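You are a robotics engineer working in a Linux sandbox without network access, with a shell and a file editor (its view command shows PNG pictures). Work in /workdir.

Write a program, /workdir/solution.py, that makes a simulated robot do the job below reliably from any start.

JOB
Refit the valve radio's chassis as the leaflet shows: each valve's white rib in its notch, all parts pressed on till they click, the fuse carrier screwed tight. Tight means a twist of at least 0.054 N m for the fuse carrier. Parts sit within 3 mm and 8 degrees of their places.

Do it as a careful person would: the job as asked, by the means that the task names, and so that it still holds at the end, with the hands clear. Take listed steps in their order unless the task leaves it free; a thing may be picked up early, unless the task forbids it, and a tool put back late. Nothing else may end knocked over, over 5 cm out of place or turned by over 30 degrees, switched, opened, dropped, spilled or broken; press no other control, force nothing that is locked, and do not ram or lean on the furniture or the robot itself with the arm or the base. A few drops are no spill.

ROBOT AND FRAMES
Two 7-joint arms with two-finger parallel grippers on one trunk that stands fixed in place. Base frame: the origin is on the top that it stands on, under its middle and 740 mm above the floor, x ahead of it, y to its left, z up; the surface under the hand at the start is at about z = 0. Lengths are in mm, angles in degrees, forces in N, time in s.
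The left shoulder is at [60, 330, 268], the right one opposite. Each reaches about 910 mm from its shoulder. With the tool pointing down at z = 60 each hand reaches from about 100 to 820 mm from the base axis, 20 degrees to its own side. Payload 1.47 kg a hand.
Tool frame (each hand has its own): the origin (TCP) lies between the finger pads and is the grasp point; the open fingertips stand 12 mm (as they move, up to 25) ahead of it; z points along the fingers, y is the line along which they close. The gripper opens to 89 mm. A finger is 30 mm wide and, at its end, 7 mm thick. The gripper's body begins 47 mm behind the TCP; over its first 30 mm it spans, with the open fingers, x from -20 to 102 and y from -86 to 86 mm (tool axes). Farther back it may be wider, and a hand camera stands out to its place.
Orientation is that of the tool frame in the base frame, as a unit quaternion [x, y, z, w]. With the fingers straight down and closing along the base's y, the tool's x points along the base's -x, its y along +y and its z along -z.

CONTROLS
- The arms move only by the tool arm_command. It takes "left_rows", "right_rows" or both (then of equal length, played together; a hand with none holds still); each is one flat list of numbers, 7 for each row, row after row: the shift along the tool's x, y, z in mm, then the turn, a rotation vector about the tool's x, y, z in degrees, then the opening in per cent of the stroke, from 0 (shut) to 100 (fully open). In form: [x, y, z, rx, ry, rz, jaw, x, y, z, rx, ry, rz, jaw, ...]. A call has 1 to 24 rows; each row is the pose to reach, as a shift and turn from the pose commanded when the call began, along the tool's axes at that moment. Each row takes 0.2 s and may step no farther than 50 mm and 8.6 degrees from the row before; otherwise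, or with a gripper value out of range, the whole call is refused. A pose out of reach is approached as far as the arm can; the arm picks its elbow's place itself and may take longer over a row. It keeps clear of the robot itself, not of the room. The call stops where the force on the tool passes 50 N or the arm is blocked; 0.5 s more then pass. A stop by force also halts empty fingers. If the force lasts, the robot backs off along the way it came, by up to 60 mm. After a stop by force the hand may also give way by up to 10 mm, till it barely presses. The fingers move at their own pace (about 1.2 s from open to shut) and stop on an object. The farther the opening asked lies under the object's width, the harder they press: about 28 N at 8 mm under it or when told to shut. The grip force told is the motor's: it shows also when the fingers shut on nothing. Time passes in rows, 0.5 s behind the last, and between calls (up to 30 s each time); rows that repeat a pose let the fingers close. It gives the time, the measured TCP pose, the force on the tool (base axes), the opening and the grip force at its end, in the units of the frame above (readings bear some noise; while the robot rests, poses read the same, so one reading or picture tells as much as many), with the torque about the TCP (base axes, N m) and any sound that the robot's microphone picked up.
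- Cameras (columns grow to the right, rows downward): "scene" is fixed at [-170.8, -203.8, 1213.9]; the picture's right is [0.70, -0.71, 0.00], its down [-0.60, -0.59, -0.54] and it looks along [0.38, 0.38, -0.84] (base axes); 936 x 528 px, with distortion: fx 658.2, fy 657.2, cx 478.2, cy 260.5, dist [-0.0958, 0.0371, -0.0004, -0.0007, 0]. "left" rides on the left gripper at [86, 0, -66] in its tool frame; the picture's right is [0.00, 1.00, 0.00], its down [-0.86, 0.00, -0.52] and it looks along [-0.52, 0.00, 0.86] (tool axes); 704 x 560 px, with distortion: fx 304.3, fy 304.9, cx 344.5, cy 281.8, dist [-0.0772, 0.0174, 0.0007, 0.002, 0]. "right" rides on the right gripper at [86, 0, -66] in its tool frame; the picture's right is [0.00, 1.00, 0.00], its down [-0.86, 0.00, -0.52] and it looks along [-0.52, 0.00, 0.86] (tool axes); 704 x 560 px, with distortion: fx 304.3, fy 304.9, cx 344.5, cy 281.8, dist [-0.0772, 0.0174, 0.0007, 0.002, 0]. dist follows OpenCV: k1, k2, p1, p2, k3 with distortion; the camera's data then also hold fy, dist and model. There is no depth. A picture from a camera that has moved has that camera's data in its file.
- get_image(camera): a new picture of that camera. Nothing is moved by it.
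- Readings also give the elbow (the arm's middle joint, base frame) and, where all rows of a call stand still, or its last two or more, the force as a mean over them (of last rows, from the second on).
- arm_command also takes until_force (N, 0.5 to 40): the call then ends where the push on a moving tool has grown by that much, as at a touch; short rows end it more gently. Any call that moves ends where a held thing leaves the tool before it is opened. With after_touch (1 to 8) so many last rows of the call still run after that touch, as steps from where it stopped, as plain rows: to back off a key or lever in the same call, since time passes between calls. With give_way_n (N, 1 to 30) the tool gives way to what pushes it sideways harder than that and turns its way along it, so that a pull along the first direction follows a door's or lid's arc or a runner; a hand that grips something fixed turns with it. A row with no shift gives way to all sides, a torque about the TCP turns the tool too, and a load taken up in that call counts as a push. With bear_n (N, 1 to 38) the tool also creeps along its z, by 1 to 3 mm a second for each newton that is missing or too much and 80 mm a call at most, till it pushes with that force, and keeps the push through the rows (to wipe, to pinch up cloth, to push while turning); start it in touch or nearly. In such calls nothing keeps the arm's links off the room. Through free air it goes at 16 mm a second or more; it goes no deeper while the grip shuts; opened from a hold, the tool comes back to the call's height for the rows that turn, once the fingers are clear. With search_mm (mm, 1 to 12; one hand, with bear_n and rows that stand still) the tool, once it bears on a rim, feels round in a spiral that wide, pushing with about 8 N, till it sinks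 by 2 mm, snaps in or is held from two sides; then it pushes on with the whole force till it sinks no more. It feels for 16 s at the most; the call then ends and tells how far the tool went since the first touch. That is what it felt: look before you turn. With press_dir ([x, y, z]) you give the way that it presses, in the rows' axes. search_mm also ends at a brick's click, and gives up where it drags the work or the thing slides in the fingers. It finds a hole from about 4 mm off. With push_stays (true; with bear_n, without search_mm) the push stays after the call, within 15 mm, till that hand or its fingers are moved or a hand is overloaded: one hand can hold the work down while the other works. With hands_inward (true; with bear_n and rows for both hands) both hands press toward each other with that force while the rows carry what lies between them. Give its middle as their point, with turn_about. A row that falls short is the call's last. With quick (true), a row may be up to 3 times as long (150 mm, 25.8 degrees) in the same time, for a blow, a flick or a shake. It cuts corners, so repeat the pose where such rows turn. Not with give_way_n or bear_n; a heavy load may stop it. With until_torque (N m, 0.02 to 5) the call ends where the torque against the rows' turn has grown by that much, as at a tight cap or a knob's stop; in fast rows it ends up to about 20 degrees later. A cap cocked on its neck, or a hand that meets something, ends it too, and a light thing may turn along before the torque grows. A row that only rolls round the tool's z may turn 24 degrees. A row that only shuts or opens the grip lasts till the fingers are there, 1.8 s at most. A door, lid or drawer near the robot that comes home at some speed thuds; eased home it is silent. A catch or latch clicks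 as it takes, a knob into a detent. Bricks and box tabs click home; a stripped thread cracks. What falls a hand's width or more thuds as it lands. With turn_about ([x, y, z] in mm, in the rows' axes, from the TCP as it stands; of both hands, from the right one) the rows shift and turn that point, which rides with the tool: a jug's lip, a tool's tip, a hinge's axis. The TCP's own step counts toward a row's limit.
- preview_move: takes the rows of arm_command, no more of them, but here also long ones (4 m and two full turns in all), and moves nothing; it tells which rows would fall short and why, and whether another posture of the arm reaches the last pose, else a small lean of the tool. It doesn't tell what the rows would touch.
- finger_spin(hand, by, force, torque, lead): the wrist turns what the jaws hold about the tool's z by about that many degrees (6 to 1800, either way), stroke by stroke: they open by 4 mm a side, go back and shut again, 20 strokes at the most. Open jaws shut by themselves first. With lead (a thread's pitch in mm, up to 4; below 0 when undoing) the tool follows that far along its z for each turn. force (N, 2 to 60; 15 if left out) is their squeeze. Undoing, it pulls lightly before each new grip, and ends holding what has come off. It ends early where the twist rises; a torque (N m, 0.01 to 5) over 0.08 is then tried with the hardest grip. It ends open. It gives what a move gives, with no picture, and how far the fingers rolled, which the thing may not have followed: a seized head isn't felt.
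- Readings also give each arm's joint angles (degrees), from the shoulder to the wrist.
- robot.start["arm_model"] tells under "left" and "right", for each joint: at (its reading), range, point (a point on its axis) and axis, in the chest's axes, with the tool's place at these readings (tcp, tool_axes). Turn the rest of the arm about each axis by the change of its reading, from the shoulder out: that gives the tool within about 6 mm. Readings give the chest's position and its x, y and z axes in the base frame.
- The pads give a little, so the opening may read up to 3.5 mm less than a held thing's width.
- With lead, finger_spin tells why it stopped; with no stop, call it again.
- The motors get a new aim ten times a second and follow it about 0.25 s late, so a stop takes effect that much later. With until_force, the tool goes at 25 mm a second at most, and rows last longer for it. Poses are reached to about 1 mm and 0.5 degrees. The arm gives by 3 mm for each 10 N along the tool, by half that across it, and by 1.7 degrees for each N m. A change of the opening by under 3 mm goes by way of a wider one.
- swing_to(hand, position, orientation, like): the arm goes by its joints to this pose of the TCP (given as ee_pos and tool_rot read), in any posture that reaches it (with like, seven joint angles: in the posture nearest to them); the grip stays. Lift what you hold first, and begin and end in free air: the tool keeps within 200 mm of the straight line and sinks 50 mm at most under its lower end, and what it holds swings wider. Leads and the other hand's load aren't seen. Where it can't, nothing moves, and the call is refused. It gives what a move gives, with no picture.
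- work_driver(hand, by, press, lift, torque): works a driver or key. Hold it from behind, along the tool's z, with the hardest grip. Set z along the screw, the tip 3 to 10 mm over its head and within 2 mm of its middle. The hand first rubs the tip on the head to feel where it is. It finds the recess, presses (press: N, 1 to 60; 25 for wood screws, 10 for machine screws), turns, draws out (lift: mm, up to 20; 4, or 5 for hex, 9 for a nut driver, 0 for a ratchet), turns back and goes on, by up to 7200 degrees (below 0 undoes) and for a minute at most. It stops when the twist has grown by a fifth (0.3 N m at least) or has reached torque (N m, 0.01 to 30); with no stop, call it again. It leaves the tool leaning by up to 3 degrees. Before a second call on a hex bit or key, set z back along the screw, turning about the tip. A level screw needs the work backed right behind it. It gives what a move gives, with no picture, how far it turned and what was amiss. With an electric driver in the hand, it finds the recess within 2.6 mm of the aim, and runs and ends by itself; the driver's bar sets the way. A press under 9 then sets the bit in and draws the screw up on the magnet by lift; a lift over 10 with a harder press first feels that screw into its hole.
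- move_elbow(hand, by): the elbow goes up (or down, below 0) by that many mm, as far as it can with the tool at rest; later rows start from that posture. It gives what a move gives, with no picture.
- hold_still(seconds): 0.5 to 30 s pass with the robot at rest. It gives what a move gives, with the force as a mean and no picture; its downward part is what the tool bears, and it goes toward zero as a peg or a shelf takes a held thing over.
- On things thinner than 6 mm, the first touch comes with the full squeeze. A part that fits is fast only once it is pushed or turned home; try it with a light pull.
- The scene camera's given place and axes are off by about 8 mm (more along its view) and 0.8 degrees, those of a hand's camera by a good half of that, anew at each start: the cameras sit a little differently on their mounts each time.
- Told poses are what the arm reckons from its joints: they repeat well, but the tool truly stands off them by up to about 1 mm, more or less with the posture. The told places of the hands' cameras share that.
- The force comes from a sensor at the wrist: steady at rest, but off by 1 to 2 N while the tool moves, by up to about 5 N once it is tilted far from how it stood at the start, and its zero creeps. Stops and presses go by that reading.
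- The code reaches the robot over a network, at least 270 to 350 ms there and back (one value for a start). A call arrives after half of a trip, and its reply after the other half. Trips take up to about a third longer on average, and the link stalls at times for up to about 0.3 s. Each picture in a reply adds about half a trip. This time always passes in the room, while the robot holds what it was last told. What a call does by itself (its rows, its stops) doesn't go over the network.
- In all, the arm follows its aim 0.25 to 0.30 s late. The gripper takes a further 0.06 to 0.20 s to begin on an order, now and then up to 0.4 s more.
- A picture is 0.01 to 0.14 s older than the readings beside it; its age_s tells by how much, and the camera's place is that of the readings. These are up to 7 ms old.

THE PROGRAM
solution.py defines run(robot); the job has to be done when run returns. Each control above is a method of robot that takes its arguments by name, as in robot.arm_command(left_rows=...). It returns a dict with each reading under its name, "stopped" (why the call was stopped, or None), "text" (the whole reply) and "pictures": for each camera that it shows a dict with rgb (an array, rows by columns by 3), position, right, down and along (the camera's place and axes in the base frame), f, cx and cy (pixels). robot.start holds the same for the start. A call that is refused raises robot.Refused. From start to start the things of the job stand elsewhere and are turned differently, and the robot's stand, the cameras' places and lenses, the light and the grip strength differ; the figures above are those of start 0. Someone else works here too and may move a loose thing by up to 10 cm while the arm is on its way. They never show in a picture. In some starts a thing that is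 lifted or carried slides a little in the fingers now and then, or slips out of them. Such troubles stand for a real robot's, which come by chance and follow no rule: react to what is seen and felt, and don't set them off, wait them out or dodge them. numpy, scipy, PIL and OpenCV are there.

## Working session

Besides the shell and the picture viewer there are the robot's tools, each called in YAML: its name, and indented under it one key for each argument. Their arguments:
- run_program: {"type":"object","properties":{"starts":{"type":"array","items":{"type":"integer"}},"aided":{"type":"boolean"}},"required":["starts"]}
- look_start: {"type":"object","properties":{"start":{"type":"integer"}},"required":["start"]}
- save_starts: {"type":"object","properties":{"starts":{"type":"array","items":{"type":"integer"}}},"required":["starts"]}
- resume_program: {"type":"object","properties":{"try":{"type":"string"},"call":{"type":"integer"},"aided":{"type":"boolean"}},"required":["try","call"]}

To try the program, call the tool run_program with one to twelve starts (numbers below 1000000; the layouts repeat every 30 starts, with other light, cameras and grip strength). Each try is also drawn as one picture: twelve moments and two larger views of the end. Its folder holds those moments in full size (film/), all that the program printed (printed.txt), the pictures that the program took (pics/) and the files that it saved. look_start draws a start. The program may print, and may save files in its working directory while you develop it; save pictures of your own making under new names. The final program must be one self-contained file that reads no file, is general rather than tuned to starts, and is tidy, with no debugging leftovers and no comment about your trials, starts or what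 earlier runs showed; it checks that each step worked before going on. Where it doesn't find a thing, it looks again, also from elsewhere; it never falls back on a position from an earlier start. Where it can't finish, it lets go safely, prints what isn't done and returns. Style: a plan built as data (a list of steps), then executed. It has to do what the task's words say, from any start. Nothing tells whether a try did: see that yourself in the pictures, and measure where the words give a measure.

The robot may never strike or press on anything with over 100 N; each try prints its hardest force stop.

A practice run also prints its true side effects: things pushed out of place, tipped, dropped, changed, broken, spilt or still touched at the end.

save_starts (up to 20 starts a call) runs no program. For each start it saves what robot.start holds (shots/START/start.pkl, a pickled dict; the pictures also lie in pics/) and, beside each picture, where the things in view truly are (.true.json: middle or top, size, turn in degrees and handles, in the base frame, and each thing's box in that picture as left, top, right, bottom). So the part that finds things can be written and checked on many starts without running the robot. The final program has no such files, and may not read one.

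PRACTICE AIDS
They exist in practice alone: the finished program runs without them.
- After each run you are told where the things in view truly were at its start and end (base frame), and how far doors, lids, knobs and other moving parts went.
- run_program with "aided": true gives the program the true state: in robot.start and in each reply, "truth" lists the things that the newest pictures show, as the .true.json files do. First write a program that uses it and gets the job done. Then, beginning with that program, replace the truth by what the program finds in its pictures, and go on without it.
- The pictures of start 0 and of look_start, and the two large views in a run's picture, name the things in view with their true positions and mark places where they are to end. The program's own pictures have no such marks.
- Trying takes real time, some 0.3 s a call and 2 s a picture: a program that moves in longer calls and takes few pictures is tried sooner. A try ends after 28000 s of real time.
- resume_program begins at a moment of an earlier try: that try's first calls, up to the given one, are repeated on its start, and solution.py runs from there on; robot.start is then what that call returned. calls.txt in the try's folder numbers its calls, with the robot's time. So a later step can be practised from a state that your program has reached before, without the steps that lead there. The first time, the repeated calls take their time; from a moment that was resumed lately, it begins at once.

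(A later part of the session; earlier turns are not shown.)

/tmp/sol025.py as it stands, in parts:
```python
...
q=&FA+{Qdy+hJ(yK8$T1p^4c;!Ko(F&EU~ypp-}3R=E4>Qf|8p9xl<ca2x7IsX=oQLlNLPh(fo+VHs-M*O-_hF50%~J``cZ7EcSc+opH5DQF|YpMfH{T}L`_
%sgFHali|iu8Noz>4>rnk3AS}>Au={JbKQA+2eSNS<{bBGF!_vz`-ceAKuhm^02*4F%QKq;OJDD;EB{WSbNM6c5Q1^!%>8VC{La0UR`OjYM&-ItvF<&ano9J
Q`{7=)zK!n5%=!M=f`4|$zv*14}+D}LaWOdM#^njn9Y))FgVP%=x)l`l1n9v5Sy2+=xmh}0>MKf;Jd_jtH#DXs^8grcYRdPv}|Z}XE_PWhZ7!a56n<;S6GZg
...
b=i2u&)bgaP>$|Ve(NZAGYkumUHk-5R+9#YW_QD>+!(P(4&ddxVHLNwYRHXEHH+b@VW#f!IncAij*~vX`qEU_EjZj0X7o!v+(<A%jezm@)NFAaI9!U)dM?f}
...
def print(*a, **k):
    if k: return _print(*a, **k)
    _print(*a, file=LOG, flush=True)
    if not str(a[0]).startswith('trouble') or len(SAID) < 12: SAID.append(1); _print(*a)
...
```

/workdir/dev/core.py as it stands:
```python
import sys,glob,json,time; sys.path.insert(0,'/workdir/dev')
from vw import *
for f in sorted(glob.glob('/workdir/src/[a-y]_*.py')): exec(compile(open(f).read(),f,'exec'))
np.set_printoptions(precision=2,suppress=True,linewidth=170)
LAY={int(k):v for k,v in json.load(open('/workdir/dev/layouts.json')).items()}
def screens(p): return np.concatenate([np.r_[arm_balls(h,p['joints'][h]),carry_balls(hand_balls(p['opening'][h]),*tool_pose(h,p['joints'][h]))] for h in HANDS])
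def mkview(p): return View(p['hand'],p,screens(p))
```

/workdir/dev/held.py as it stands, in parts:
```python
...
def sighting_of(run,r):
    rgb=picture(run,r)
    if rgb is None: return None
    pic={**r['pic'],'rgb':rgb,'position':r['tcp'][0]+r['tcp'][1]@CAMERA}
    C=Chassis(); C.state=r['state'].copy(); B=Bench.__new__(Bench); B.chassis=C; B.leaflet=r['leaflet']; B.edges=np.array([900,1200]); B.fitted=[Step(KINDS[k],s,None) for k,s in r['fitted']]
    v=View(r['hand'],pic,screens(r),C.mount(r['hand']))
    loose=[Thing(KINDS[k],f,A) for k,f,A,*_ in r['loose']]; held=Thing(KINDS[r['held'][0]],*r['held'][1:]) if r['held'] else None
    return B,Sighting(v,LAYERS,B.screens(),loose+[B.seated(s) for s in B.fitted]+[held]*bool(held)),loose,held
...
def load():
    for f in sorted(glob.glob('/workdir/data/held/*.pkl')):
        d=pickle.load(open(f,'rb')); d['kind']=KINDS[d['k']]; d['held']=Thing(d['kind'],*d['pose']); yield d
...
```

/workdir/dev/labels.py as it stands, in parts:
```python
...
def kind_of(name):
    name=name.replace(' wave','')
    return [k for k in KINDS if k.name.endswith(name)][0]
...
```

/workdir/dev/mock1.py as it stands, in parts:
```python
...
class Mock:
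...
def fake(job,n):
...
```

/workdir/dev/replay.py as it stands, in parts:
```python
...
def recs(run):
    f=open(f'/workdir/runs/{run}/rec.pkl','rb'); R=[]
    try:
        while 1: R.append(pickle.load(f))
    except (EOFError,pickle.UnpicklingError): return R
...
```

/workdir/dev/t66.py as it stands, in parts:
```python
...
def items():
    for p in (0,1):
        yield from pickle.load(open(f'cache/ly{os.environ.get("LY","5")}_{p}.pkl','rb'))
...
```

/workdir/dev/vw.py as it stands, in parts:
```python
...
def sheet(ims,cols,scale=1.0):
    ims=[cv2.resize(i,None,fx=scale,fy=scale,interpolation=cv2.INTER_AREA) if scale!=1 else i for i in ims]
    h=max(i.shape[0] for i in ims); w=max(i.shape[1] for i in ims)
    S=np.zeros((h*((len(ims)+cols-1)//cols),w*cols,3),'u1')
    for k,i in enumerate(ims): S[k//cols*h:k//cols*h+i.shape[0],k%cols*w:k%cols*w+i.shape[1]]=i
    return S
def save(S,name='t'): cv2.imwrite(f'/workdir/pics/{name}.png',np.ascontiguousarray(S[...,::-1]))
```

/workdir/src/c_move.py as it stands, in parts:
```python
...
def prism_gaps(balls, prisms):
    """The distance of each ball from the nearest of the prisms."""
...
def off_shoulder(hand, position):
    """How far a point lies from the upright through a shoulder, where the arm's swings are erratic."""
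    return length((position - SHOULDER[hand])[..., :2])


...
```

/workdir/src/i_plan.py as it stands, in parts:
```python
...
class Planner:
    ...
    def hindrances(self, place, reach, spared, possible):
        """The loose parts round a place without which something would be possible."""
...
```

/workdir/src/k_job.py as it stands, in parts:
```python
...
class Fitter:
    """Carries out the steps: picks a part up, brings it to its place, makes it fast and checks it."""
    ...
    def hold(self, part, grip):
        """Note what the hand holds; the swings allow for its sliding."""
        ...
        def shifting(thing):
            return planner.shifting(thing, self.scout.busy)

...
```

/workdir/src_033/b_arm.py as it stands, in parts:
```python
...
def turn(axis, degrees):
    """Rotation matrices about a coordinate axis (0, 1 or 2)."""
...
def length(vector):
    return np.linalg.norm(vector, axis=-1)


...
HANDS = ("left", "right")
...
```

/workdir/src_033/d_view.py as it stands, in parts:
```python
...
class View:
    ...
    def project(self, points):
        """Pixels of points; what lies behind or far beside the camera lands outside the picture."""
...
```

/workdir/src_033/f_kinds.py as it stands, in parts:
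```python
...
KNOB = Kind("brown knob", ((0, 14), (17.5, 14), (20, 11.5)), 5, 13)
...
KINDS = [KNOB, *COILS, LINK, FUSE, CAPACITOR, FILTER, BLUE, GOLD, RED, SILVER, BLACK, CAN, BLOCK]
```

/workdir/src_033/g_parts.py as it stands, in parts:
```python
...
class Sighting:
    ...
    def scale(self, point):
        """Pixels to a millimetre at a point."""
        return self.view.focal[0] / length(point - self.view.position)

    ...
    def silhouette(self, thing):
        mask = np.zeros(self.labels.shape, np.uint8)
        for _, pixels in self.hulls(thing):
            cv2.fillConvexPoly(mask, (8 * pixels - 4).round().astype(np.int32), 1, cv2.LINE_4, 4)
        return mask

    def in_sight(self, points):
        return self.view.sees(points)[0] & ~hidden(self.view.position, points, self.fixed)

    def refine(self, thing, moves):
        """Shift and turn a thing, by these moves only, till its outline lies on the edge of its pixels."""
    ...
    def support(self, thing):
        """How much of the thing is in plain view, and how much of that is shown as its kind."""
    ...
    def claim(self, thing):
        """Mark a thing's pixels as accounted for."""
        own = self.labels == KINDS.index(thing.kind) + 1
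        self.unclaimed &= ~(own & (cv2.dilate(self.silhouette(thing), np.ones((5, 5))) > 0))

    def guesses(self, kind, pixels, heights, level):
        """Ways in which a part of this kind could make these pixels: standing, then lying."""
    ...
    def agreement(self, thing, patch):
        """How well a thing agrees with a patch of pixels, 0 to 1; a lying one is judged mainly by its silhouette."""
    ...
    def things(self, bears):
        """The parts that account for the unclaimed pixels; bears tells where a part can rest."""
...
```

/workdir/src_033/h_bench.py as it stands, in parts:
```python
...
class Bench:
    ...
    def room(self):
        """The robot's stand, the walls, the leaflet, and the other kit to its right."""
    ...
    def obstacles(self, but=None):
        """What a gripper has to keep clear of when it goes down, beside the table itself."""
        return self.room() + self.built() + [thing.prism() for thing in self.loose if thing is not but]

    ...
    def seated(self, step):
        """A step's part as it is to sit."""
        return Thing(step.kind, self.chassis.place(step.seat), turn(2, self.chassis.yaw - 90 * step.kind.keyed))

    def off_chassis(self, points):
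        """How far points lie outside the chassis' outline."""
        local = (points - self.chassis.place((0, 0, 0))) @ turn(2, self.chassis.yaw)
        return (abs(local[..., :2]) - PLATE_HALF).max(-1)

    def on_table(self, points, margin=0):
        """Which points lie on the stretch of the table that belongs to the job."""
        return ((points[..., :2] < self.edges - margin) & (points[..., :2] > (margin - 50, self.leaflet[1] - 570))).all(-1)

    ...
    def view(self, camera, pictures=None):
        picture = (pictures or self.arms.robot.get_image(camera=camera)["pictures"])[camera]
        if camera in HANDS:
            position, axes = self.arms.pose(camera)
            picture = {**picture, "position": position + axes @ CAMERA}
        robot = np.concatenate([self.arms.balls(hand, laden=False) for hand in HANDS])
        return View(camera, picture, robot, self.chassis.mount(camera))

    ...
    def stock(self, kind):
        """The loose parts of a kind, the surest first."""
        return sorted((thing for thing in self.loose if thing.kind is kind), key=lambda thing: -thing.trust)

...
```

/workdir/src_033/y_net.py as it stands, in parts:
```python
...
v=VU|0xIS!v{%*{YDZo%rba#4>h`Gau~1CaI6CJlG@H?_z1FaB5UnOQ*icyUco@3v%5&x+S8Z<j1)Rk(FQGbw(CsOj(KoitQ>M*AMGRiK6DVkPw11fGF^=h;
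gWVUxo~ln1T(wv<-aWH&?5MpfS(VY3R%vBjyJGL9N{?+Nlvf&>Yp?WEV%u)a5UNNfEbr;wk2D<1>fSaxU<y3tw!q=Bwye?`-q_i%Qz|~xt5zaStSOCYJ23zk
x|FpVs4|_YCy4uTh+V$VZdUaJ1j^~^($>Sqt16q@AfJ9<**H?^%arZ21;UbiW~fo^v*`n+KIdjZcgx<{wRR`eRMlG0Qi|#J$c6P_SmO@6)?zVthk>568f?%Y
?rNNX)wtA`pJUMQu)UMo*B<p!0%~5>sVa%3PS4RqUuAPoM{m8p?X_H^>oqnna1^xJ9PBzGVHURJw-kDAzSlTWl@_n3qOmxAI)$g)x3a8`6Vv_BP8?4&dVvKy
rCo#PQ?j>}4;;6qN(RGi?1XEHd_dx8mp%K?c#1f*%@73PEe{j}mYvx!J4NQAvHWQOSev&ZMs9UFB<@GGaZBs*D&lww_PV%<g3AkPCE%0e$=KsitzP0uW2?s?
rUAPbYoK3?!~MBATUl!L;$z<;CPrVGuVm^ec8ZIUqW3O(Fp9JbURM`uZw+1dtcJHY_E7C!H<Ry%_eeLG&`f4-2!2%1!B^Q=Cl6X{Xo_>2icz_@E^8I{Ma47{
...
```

```bash
cd /workdir/dev; cat > t91.py <<'E'
from mock1 import *
part=int(sys.argv[1]); rng=np.random.default_rng(part); t0=time.time(); tot=bad=0
for rep in range(20):
  for n in range(part,30,2):
    if time.time()-t0>float(sys.argv[2]): print('total',tot,'bad',bad); sys.exit()
    m=Mock(n); job=m.job=Fitter(m); fake(job,n); b=job.bench; pl=job.planner
    for th in b.stock(KNOB):
        home=th.foot.copy()
        for _ in range(50):
            th.foot=home+turn(2,rng.uniform(0,360))[:,0]*rng.uniform(40,100)
            if prism_gaps(np.r_[th.foot[:2],10,14],b.obstacles(but=th))>5 and th.foot[0]>-25 and b.on_table(th.foot,15): break
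        else: th.foot=home; continue
        tot+=1
        if prism_gaps(np.r_[th.foot[:2],60,14],b.obstacles(but=th))<60 or min(off_shoulder(h,th.foot) for h in HANDS)<160 or th.foot[0]>520:
          t=time.time()
          if not pl.shifting(th,'left'):
            hs=pl.hindrances(th.middle,200,th,lambda:pl.shifting(th,'left'))
            ok=any(pl.shifting(x,'left') for x in hs); bad+=not ok
            print(n,home[:2].round(),th.foot[:2].round(),'hind' if ok else 'BAD',[x.kind.name for x in hs],'chassis %.0f'%(b.off_chassis(th.foot)-14),'shoulder %.0f'%min(off_shoulder(h,th.foot) for h in HANDS),'room %.0f'%prism_gaps(np.r_[th.foot[:2],10,14],b.room()),'%.0fs'%(time.time()-t),flush=True)
        th.foot=home
print('total',tot,'bad',bad)
E
(OMP_NUM_THREADS=1 python3 t91.py 0 200 > m0.txt 2>&1 &) ; OMP_NUM_THREADS=1 python3 t91.py 1 200; sleep 15; cat m0.txt
```

```text
3 [ 21. -79.] [ 64. -31.] BAD [] chassis 25 shoulder 299 room 7 1s
3 [ 21. -79.] [ 79. -55.] BAD [] chassis 11 shoulder 276 room 32 2s
25 [ 95. 225.] [133. 256.] hind ['green coil'] chassis 86 shoulder 104 room 26 9s
13 [  54. -100.] [  75. -196.] hind ['brown knob'] chassis 108 shoulder 135 room 57 3s
17 [ 241. -121.] [ 155. -161.] hind ['square filter can'] chassis 82 shoulder 194 room 116 2s
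3 [ 21. -79.] [ 65. -31.] BAD [] chassis 24 shoulder 299 room 8 2s
total 582 bad 3
10 [87. -4.] [66. 43.] hind ['brown knob'] chassis 77 shoulder 288 room 15 3s
8 [ 399. -182.] [400. -96.] hind ['orange capacitor'] chassis 7 shoulder 413 room 87 2s
12 [179. 210.] [158. 283.] hind ['purple coil'] chassis 51 shoulder 109 room 31 8s
0 [133. 415.] [203. 354.] BAD [] chassis 9 shoulder 145 room 67 6s
0 [133. 415.] [201. 345.] BAD [] chassis 11 shoulder 142 room 64 6s
14 [144. 391.] [177. 352.] hind ['square filter can'] chassis 73 shoulder 119 room 41 4s
0 [133. 415.] [142. 376.] hind ['purple coil'] chassis 71 shoulder 94 room 16 25s
2 [ 269. -137.] [295. -45.] hind ['square filter can'] chassis 6 shoulder 369 room 186 2s
total 480 bad 2
```

```bash
cd /workdir/runs; for s in 273 289 283 286; do echo "#### $s"; grep -E "LAID|trouble|GIVEN|LYING|set down|parts are" 027_start$s/log.txt | cut -c1-130 | uniq -c | head -42; done
```

```text
#### 273
      1 == set down
      1 LAID green coil wrong [(array([479.4, 507.1,  10.5]), np.float64(-21.0))]
      1 == set down
      1 LAID orange capacitor forgotten [(array([420.8, 328.5,  12.3]), np.float64(135.0))]
      1 == pick green coil left [496.2 500.5  10.5] pitch 53 cost 51 LYING
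      2 trouble: the green coil is not seen where it was
      1 trouble: no green coil is to be seen
      1 trouble: the green coil is not seen where it was
     10 trouble: no hand can get at the green coil
      1 GIVEN UP green coil (-148, -62, 45)
      1 == set down
      4 trouble: things round the white voltage link are not as they were
      1 == pick orange capacitor left [440.5 308.4  12.3] pitch 38 cost 55 LYING
      2 == set down
      1 19 of 19 parts are fitted
#### 289
      1 == set down
      1 LAID purple coil wrong [(array([ 60.0, 719.6,  10.5]), np.float64(46.0))]
      1 == set down
      1 LAID silver valve forgotten [(array([391.8, 600.0,  16.5]), np.float64(-50.0))]
      1 == pick purple coil left [ 72.5 732.6  10.5] pitch 53 cost 50 LYING
      3 trouble: the purple coil is not seen where it was
      1 == pick purple coil left [ 44.9 710.8  10.5] pitch 38 cost 38 LYING
      1 trouble: the purple coil is not seen where it was
      1 trouble: things round the purple coil are not as they were
      1 trouble: the purple coil is not seen where it was
      1 trouble: things round the purple coil are not as they were
      1 trouble: the fingers closed to 10.1 mm, not on the purple coil
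      1 trouble: things round the purple coil are not as they were
      4 trouble: the purple coil is not seen where it was
      1 trouble: the fingers closed to 16.0 mm, not on the purple coil
      1 GIVEN UP purple coil (-58, -62, 45)
      1 == pick silver valve left [350.9 646.2  16.5] pitch 38 cost 44 LYING
      1 trouble: things round the silver valve are not as they were
      1 == pick silver valve left [363.4 634.7  16.5] pitch 38 cost 40 LYING
      1 == set down
      1 19 of 19 parts are fitted
#### 283
      1 == set down
      1 LAID green coil wrong [(array([239.5, 570.5,  10.5]), np.float64(8.0))]
      1 == set down
      1 LAID square filter can forgotten [(array([ 361.0, -268.3,   15.5]), np.float64(-35.0))]
      1 == pick green coil left [257.3 573.0  10.5] pitch 38 cost 101 LYING
      1 trouble: the green coil is not seen where it was
      1 == pick green coil left [257.3 573.0  10.5] pitch 38 cost 98 LYING
      3 trouble: the green coil is not seen where it was
      1 == pick green coil left [221.7 567.7  10.5] pitch 38 cost 44 LYING
      1 trouble: the green coil is not seen where it was
      1 trouble: things round the green coil are not as they were
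      1 trouble: the green coil is not seen where it was
      1 == pick green coil left [258.3 574.1  10.5] pitch 30 cost 115 LYING
      1 == set down
      1 trouble: the green coil does not click home
      1 == set down
      1 == pick green coil left [256.8 573.0  10.5] pitch 38 cost 112 LYING
      2 == set down
      1 == pick square filter can right [ 376.5 -260.1   15.5] pitch 38 cost 103 LYING
      1 trouble: things round the square filter can are not as they were
      1 == pick square filter can right [ 339.2 -254.6   15.5] pitch 38 cost 36 LYING
      1 trouble: the square filter can is not seen where it was
      1 == pick square filter can right [ 339.5 -254.3   15.5] pitch 53 cost 42 LYING
      2 trouble: the square filter can is not seen where it was
      1 trouble: the square filter can does not click home
      1 == set down
      1 trouble: the square filter can is not seen where it was
      1 == pick square filter can left [537.3 497.0  15.5] pitch 90 cost 22 LYING
      1 trouble: the square filter can is not seen where it was
      1 trouble: the square filter can does not click home
      1 == set down
      1 trouble: the square filter can is not seen where it was
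      1 == pick square filter can left [506.6 548.7  15.5] pitch 53 cost 41 LYING
      1 == set down
      1 trouble: the square filter can is not seen where it was
      3 trouble: no square filter can is to be seen
      1 GIVEN UP square filter can (45, 12, 45)
      1 19 of 19 parts are fitted
#### 286
      1 == set down
      1 LAID square filter can wrong [(array([ 419.6, -329.0,   15.5]), np.float64(-44.0))]
      1 == set down
      1 LAID screening can forgotten [(array([ 480.8, -298.5,   19.5]), np.float64(-40.0))]
      1 trouble: things round the brown knob are not as they were
      1 == set down
      2 trouble: the orange capacitor is not seen where it was
      1 == set down
      1 trouble: the square filter can is not seen where it was
      2 trouble: things round the square filter can are not as they were
      2 trouble: the square filter can is not seen where it was
      1 trouble: the square filter can does not click home
      1 == set down
      1 trouble: the square filter can does not click home
      1 == set down
      1 trouble: the square filter can does not click home
      1 == set down
      1 trouble: the square filter can does not click home
      1 == set down
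      1 trouble: the square filter can does not click home
      1 == set down
      1 trouble: the square filter can does not click home
      1 == set down
      1 trouble: the square filter can is not seen where it was
      1 == pick square filter can right [ 346.5 -304.8   15.5] pitch 90 cost 26 LYING
      2 trouble: the square filter can is not seen where it was
      1 GIVEN UP square filter can (45, 12, 45)
      1 == set down
      1 == pick screening can right [ 507.3 -320.3   19.5] pitch 45 cost 58 LYING
      2 == set down
      1 trouble: things round the screening can are not as they were
      2 == set down
      1 == pick screening can left [393.1 -28.7  19.5] pitch 38 cost 42 LYING
      1 == set down
      1 19 of 19 parts are fitted
```

```bash
cd /workdir/dev; ls -t | head -50 | tr '\n' ' '; ls -la cache | tail -30 | cut -c24-; grep -l "cache/ly" *.py; cat t65.py; cat held.py
```

```text
m0.txt t91.py x_knob.py t90.py t89.py t88.py t87.py t86.py t85.py t84.py m1.txt t83.py mock1.py t82.py rp.py x_wall2.py x_wall.py t81.py t80.py t79.py t78.py t77.py t75.py x_lay.py t76.py t74.py t73.py t72.py t71.py t70.py cache t69.py t68.py t67.py t66.py t65.py t64.py t62.py t63.py w5.pkl t61.py t60.py t59.py t58.py x_black.py t57.py harness.py t56.py t55.py t54.py 
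t     4096 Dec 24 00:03 .
t     4096 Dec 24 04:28 ..
t  1689859 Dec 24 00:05 gs_a.pkl
t  2486818 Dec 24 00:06 gs_b.pkl
t   706090 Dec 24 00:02 gs_ly.pkl
t 15257327 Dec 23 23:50 ly5_0.pkl
t 12545405 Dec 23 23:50 ly5_1.pkl
t 12118289 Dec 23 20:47 ribs4.pkl
t  8971934 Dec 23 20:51 ribs4b.pkl
t65.py
t66.py
# cache net outputs for looks that show lying parts
from held import *
import zlib,copy
allt=pickle.load(open('tracks2.pkl','rb'))
def items(run,every,calls=(0,1e9)):
    out=[]; n=0
    for r in recs(run):
        if not calls[0]<=r['call']<=calls[1] or not r['truth']: continue
        L=[t for t in r['truth'] if 70<t.get('tilt',0)<110 and 'chassis' not in t['name'] and length(np.array(t['centre'])-r['eye'][0])<480 and t['centre'][2]<30]
        if not L: continue
        n+=1
        if n%every: continue
        o=sighting_of(run,r)
        if o is None: continue
        B,S,loose,held=o
        if held: S.hold(held)
        for t in [B.seated(s) for s in B.fitted]: S.claim(t)
        for t in L:
            k=[k for k in KINDS if k.name.endswith(t['name'].replace(' wave',''))][0]; c=np.array(t['centre'],float)
            u=[u for u in allt.get(run,[]) if KINDS[u['k']] is k and length(u['c']-c)<2.6 and not u['bad']]
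            head=bearing(u[0]['A'][:,2]) if u else t['yaw']-90; th=lying(k,c,head)
            if S.in_sight(th.rings(6).reshape(-1,3)).mean()<.7: continue
            d=small(S,k); v=d['view']=copy.copy(S.view); v.rgb=v.smooth=None; d['unclaimed']=S.unclaimed.copy(); d['ribs']=d['ribs']*0
            m=cv2.dilate(S.silhouette(th),np.ones((41,41)))>0
            for key in ('own','heights'): d[key]=d[key]*m
            d['labels']=d['labels']*m; d['bg']=np.where(m,d['bg'],1).astype('f2')
            out.append(dict(run=run,call=r['call'],k=KINDS.index(k),c=c,head=head,signed=bool(u),state=B.chassis.state,leaflet=B.leaflet,z=zlib.compress(pickle.dumps(d),1)))
    return out
if __name__=='__main__':
    part=int(sys.argv[2]); out=[]
    jobs=[(r,3,(0,1e9)) for r in allt]+[('025_start260',3,(366,1200)),('021_start121',3,(0,1e9))]
    for j in jobs[part::2]:
        out+=items(*j); print(j[0],len(out),flush=True)
    pickle.dump(out,open(f'cache/ly{sys.argv[1]}_{part}.pkl','wb'))
from replay import *
def sighting_of(run,r):
    rgb=picture(run,r)
    if rgb is None: return None
    pic={**r['pic'],'rgb':rgb,'position':r['tcp'][0]+r['tcp'][1]@CAMERA}
    C=Chassis(); C.state=r['state'].copy(); B=Bench.__new__(Bench); B.chassis=C; B.leaflet=r['leaflet']; B.edges=np.array([900,1200]); B.fitted=[Step(KINDS[k],s,None) for k,s in r['fitted']]
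    v=View(r['hand'],pic,screens(r),C.mount(r['hand']))
    loose=[Thing(KINDS[k],f,A) for k,f,A,*_ in r['loose']]; held=Thing(KINDS[r['held'][0]],*r['held'][1:]) if r['held'] else None
    return B,Sighting(v,LAYERS,B.screens(),loose+[B.seated(s) for s in B.fitted]+[held]*bool(held)),loose,held
def small(S,kind):
    i=KINDS.index(kind)+1; return dict(view=S.view,own=S.chances[...,i].astype('f2'),bg=S.chances[...,0].astype('f2'),heights=S.heights.astype('f2'),ribs=S.ribs.astype('f2'),labels=S.labels.astype('u1'),fixed=S.fixed,i=i)
def big(d):
    S=Sighting.__new__(Sighting); S.view=d['view']; S.fixed=d['fixed']; S.chances=np.zeros(d['own'].shape+(len(KINDS)+1,),'f4'); S.chances[...,0]=d['bg']; S.chances[...,d['i']]=d['own']
    S.heights=d['heights'].astype('f4'); S.ribs=d['ribs'].astype('f4'); S.labels=d['labels'].astype(int); S.unclaimed=S.labels>0; return S
def load():
    for f in sorted(glob.glob('/workdir/data/held/*.pkl')):
        d=pickle.load(open(f,'rb')); d['kind']=KINDS[d['k']]; d['held']=Thing(d['kind'],*d['pose']); yield d
if __name__=='__main__':
  os.makedirs('/workdir/data/held',exist_ok=True)
  for run in sys.argv[1:]:
    for r in recs(run):
        if r.get('held'):
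            o=sighting_of(run,r)
            if o is None: continue
            B,S,loose,held=o; t=tnear(r,held.kind,held.middle,40)
            if t: pickle.dump(dict(run=run,call=r['call'],phase=r['phase'],k=KINDS.index(held.kind),pose=(held.foot,held.axes),truth=t,tcp=r['tcp'],opening=r['opening'][r['hand']],**small(S,held.kind)),open(f'/workdir/data/held/{run}_{r["call"]:04d}.pkl','wb'))
```

```bash
cd /workdir/dev; cat replay.py | head -30; cat > t92.py <<'E'
# crops of lying parts with the net's labels
from held import *
def lyings(run):
    for r in recs(run):
        for t in r['truth'] or []:
            if 70<t.get('tilt',0)<110 and 'chassis' not in t['name'] and t['centre'][2]<30: yield r,t
ims=[]
for a in sys.argv[1:]:
    run,pat=a.split(':'); run='027_start'+run; c=[]
    for r,t in lyings(run):
        X=np.array(t['centre'],float); d=length(X-r['eye'][0])
        if pat in t['name'] and d<300: c.append((r,t,X,d))
    print(run,len(c))
    for r,t,X,d in c[::max(1,len(c)//8)][:8]:
        o=sighting_of(run,r)
        if o is None: continue
        B,S,loose,held=o; v=S.view; px=v.project(X); k=kind_of(t['name']); lab=cv2.resize(S.labels.astype('u1'),tuple(v.size),interpolation=0)
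        if not ((px>0).all() and (px<v.size).all()): continue
        rr=int(304*(k.height*.6+14)/d); x,y=px.astype(int); cut=lambda a:cv2.resize(np.pad(a,((rr,rr),(rr,rr),(0,0)))[y:y+2*rr,x:x+2*rr],(200,200),interpolation=cv2.INTER_CUBIC)
        col=np.zeros(lab.shape+(3,),'u1'); col[lab>0]=(255,0,0); own=lab==KINDS.index(k)+1; hh=cv2.resize(S.heights,tuple(v.size)); col[own]=np.c_[0*hh[own],100+155*hh[own],255*(1-hh[own])]
        f=[x for x in S.things(B.bears) if length((x.middle-X)[:2])<50]
        o=np.hstack([cut(v.rgb),cut(col)]); cv2.putText(o,'%d d%d '%(r['call'],d)+' '.join(x.kind.name[:3]+('S' if x.standing else 'L')+'%.0f'%length((x.middle-X)[:2]) for x in f),(3,14),0,.5,(255,255,0)); ims.append(o)
save(sheet(ims,4))
E
sed -i 's/B.fitted=\[Step(KINDS\[k\],s,None) for k,s in r\[.fitted.\]\]/&; B.lost=None; B.loose=[]/' held.py; OMP_NUM_THREADS=1 python3 t92.py 273:green 289:purple 283:filter 286:filter
```

```text
import sys; sys.path.insert(0,'/workdir/dev')
from core import *
import pickle
def recs(run):
    f=open(f'/workdir/runs/{run}/rec.pkl','rb'); R=[]
    try:
        while 1: R.append(pickle.load(f))
    except (EOFError,pickle.UnpicklingError): return R
_IDX={}
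def picture(run,r):
    if run not in _IDX: _IDX[run]=[(f,np.array(json.load(open(f))['position'])) for f in sorted(glob.glob(f'/workdir/runs/{run}/pics/*_*t.json'))]
    c=[f for f,p in _IDX[run] if f.endswith(r['hand']+'.json') and length(p-r['pic']['position'])<.09]
    if c: return cv2.imread(min(c,key=lambda f:abs(int(os.path.basename(f).split('_')[0])-r['call']))[:-5]+'.png')[...,::-1].copy()
import os
LAYERS=unpack_network()
def tnear(r,k,p,lim=15):
    c=[t for t in r['truth'] if k.name.endswith(t['name'].replace(' wave','')) and length(np.array(t['centre'])-p)<lim]
    return c[0] if c else None
def replay(run,want):
    R=recs(run); C=Chassis(); C.guess(*R[0]['state'][[12,13,15]]); B=Bench.__new__(Bench); B.chassis=C; B.leaflet=R[0]['leaflet']; B.edges=np.array([900,1200])
    for r in R:
        rgb=picture(run,r)
        if rgb is None: continue
        B.fitted=[Step(KINDS[k],s,None) for k,s in r['fitted']]; pic={**r['pic'],'rgb':rgb,'position':r['tcp'][0]+r['tcp'][1]@(86.4,0,-66.3)}
        v=View(r['hand'],pic,screens(r),C.mount(r['hand'])); C.fit(v,B.built()); v.correct(C.mount(r['hand']))
        if want(r):
            loose=[Thing(KINDS[k],f,A) for k,f,A,*_ in r['loose']]; held=Thing(KINDS[r['held'][0]],*r['held'][1:]) if r['held'] else None
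            yield r,B,Sighting(v,LAYERS,B.screens(),loose+[B.seated(s) for s in B.fitted]+[held]*bool(held)),loose,held
027_start273 34Traceback (most recent call last):
  File "/workdir/dev/t92.py", line 17, in <module>
    B,S,loose,held=o; v=S.view; px=v.project(X); k=kind_of(t['name']); lab=cv2.resize(S.labels.astype('u1'),tuple(v.size),interpolation=0)
                                                   ^^^^^^^
NameError: name 'kind_of' is not defined
```

```bash
cd /workdir/dev; sed -i "s/^ims=\[\]/ims=[]\nkind_of=lambda n:[k for k in KINDS if k.name.endswith(n.replace(' wave',''))][0]/" t92.py; OMP_NUM_THREADS=1 python3 t92.py 273:green 289:purple 283:filter 286:filter; grep -l "w5\|w4" *.py | tr '\n' ' '; ls *.pkl ../data
```

```text
027_start273 34
027_start289 0
027_start283 26
027_start286 53
ba8.pkl
cal.pkl
leaf.pkl
t39.pkl
tracks.pkl
tracks2.pkl
w1.pkl
w2.pkl
w3.pkl
w4.pkl
w5.pkl

../data:
held
r011_start25.pkl
r011_start8.pkl
r012_start100.pkl
r012_start101.pkl
r012_start102.pkl
r012_start90.pkl
r012_start91.pkl
r012_start92.pkl
r012_start93.pkl
r012_start94.pkl
r012_start95.pkl
r012_start96.pkl
r012_start97.pkl
r012_start99.pkl
r021_start101.pkl
r021_start121.pkl
r021_start128.pkl
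r021_start130.pkl
r021_start132.pkl
r021_start140.pkl
r021_start141.pkl
r021_start144.pkl
r021_start90.pkl
r021_start94.pkl
r021_start95.pkl
r021_start97.pkl
s0.pkl
s1.pkl
s10.pkl
s11.pkl
s12.pkl
s13.pkl
s14.pkl
s15.pkl
s16.pkl
s17.pkl
s18.pkl
s19.pkl
s2.pkl
s20.pkl
s21.pkl
s22.pkl
s23.pkl
s24.pkl
s25.pkl
s26.pkl
s27.pkl
s28.pkl
s29.pkl
s3.pkl
s4.pkl
s5.pkl
s6.pkl
s7.pkl
s8.pkl
s9.pkl
t022_start183.pkl
t022_start195.pkl
t023_start181.pkl
t023_start185.pkl
t023_start187.pkl
t023_start189.pkl
t023_start193.pkl
t023_start206.pkl
t023_start209.pkl
```

View /workdir/pics/t.png

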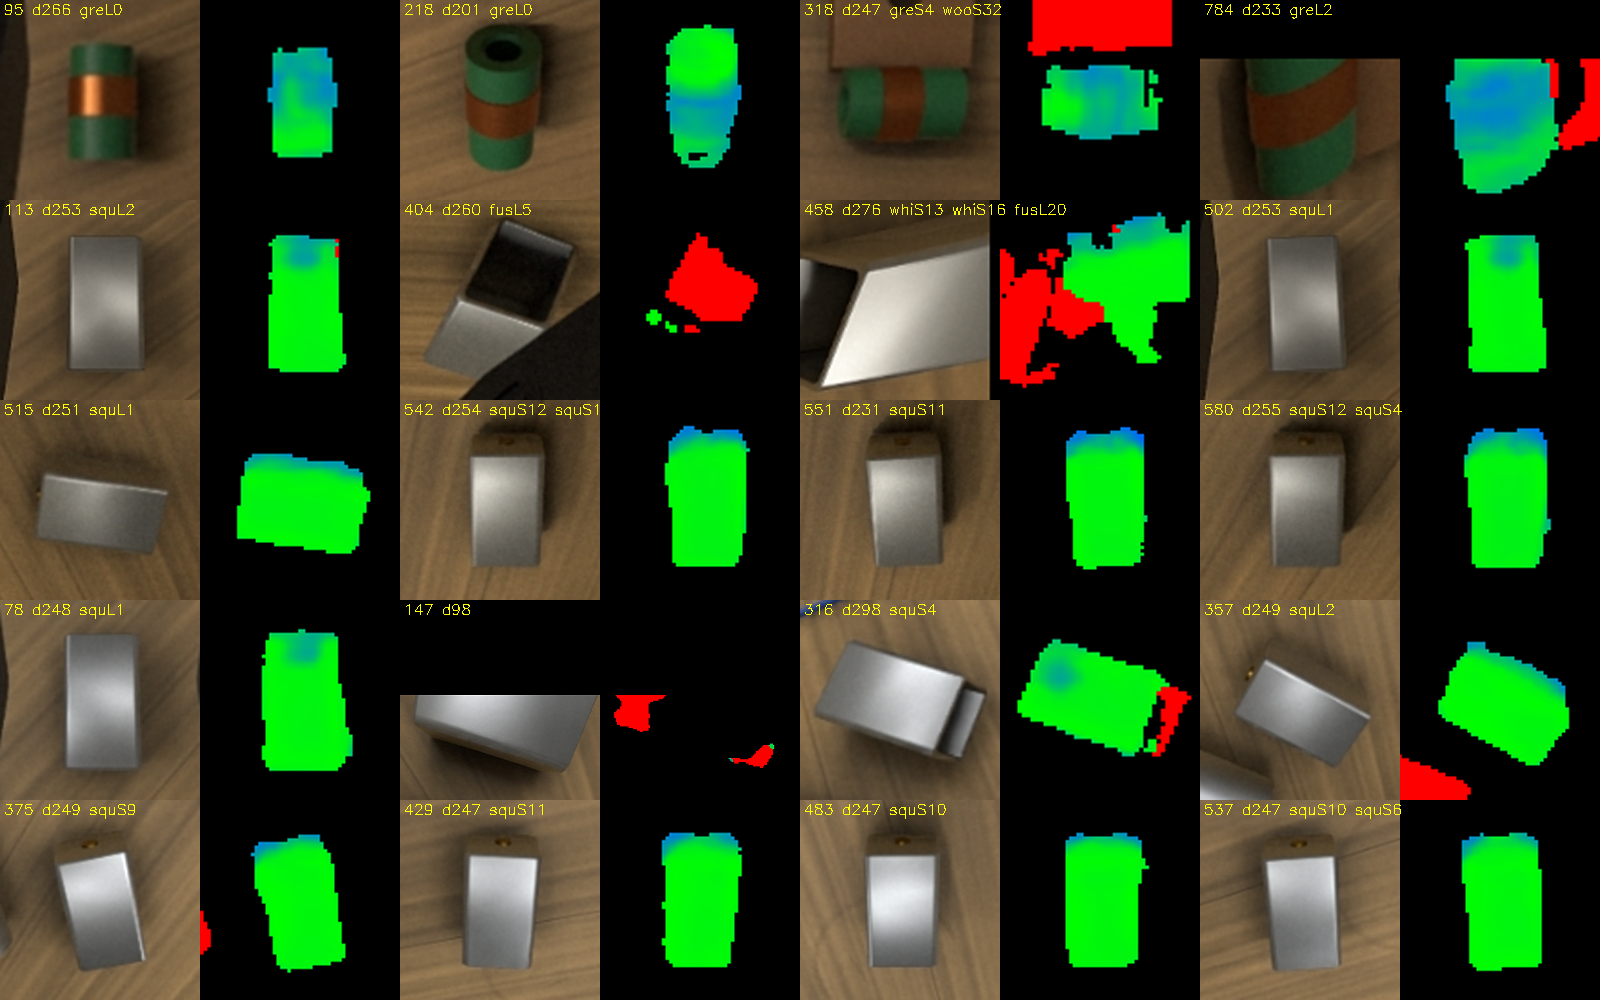

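```bash
cd /workdir/dev; ls | grep -v "^t[0-9]" | tr '\n' ' '; echo; cat train*.py | head -150; tail -5 train*.log *.log 2>/dev/null | tail -20
```

```text
ba.py ba8.pkl build.sh cache cal.pkl core.py drift.py e1.py e2.py e3.py e4.py ed.py ev.py exp.sh exp_head.py fitc.py fits.py harness.py held.py kin.py lab0.py lab1.py lab2.py lab3.py lab4.py lab5.py lab6.py labels.py lay.py layouts.json leaf.json leaf.pkl leaf.py leaf2.py lg.sh lib0.py m0.txt m1.txt mock0.py mock1.py net.py orth.py ov.py packnet.py parts.json rec.py replay.py restore.py room.json rp.py s1.py tracks.pkl tracks2.pkl vw.py w1.pkl w2.pkl w3.pkl w4.pkl w5.pkl x_black.py x_data.py x_knob.py x_lay.py x_topple.py x_wall.py x_wall2.py cat: 'train*.py': No such file or directory
```

```bash
cd /workdir/dev; cat > t93.py <<'E'
from held import *
kind_of=lambda n:[k for k in KINDS if k.name.endswith(n.replace(' wave',''))][0]
part=int(sys.argv[1]); out=[]; t0=time.time(); rng=np.random.default_rng(0)
runs=['027_start%d'%s for s in (283,286,273,271,272,276,287,290,289,298)]
def iou(S,th,patch):
    m=S.silhouette(th)>0; inter=(m&patch).sum(); return inter/max(1,patch.sum()+(m&(S.labels==0)).sum())
for run in runs[part::2]:
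    R=[r for r in recs(run) if any(70<t.get('tilt',0)<110 and 'chassis' not in t['name'] and t['centre'][2]<30 and length(np.array(t['centre'])-r['eye'][0])<400 for t in r['truth'] or [])]
    for r in R[::max(1,len(R)//(45 if run[-3:] in('283','286','273') else 16))]:
        o=sighting_of(run,r)
        if o is None: continue
        B,S,loose,held=o
        if held: S.hold(held)
        for t in [B.seated(s) for s in B.fitted]: S.claim(t)
        T=[t for t in r['truth'] if 'chassis' not in t['name'] and 'block' not in t['name']]; ns=0
        for i in rng.permutation(len(T)):
            t=T[i]; k=kind_of(t['name']); X=np.array(t['centre'],float); ly=70<t.get('tilt',0)<110 and X[2]<30
            if not ly and (abs(X[2]-k.height/2)>2 or t.get('tilt',0)>5 or ns>=3): continue
            if S.scale(X)<.7 or not S.in_sight(X[None]).all(): continue
            c,pa=cv2.connectedComponents((S.unclaimed&(S.labels==KINDS.index(k)+1)).astype('u1')); x,y=(S.view.project(X)//2).astype(int)
            if not pa[y,x]: continue
            ns+=not ly; patch=pa==pa[y,x]; row,col=np.nonzero(patch); res={True:[],False:[]}
            for g in S.guesses(k,np.c_[col,row]*2+.5,S.heights[row,col],0.):
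                th=S.refine(g,S.SLIDE if g.standing and not k.breadth else S.SLIDE_AND_TURN)
                res[bool(g.standing)].append((S.agreement(th,patch),iou(S,th,patch),S.support(th)[0],length((th.middle-X)[:2])))
            out.append(dict(run=run,call=r['call'],k=k.name,ly=ly,sc=S.scale(X),st=np.array(res[True]),lying=np.array(res[False])))
    print(run,len(out),'%.0f'%(time.time()-t0),flush=True); pickle.dump(out,open(f'cache/hy_{part}.pkl','wb'))
E
(OMP_NUM_THREADS=1 python3 t93.py 0 > m0.txt 2>&1 &) ; OMP_NUM_THREADS=1 python3 t93.py 1; sleep 8; cat m0.txt
cat > t94.py <<'E'
import pickle,numpy as np
from collections import defaultdict
D=[d for p in (0,1) for d in pickle.load(open(f'cache/hy_{p}.pkl','rb'))]
G=defaultdict(list)
for d in D:
    s=d['st'][d['st'][:,0].argmax()]; l=d['lying'][d['lying'][:,0].argmax()]; s2=d['st'][:,1].max(); l2=(d['lying'][:,1]*(d['lying'][:,2]>.6)).max()
    G[d['k'].split()[-1] if 'filter' not in d['k'] else 'filter',d['ly']].append((s[0],l[0],s2,l2))
for key,v in sorted(G.items()):
    v=np.array(v); now=(v[:,1]>v[:,0])&(v[:,1]>.5); q=lambda x:' '.join('%.2f'%a for a in np.percentile(x,(10,50,90)))
    print('%-10s %-5s n %3d lying now %.2f'%(*key,len(v),now.mean()),'| iou>',*('%.2f'%((v[:,3]>v[:,2]+m)&(v[:,1]>.5)).mean() for m in (-.02,0,.02,.04)),'| S',q(v[:,2]),'L',q(v[:,3]))
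E
python3 t94.py
```

```text
027_start286 115 19
027_start271 174 28
027_start276 174 28
027_start290 202 33
027_start298 249 40
027_start283 179 28
can        False n  97 lying now 0.00 | iou> 0.10 0.07 0.06 0.03 | S 0.76 0.90 0.94 L 0.63 0.82 0.89
can        True  n  32 lying now 0.88 | iou> 0.91 0.88 0.88 0.88 | S 0.37 0.57 0.76 L 0.69 0.87 0.91
capacitor  False n  56 lying now 0.00 | iou> 0.23 0.18 0.11 0.05 | S 0.81 0.86 0.90 L 0.51 0.76 0.88
capacitor  True  n   5 lying now 1.00 | iou> 1.00 1.00 1.00 1.00 | S 0.32 0.44 0.45 L 0.86 0.88 0.90
carrier    False n  15 lying now 0.00 | iou> 0.00 0.00 0.00 0.00 | S 0.86 0.91 0.94 L 0.76 0.82 0.87
coil       False n  10 lying now 0.00 | iou> 0.60 0.60 0.40 0.20 | S 0.77 0.83 0.93 L 0.71 0.80 0.86
coil       True  n  22 lying now 0.73 | iou> 0.91 0.91 0.91 0.86 | S 0.39 0.62 0.80 L 0.76 0.85 0.91
filter     False n  20 lying now 0.00 | iou> 0.35 0.30 0.25 0.15 | S 0.73 0.88 0.91 L 0.70 0.82 0.90
filter     True  n  51 lying now 0.37 | iou> 0.88 0.88 0.88 0.86 | S 0.60 0.72 0.81 L 0.72 0.88 0.93
link       False n   8 lying now 0.00 | iou> 0.00 0.00 0.00 0.00 | S 0.75 0.89 0.93 L 0.33 0.62 0.80
valve      False n 102 lying now 0.00 | iou> 0.10 0.08 0.05 0.02 | S 0.83 0.91 0.94 L 0.52 0.74 0.88
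valve      True  n  10 lying now 1.00 | iou> 1.00 1.00 1.00 1.00 | S 0.26 0.30 0.49 L 0.89 0.91 0.93
```

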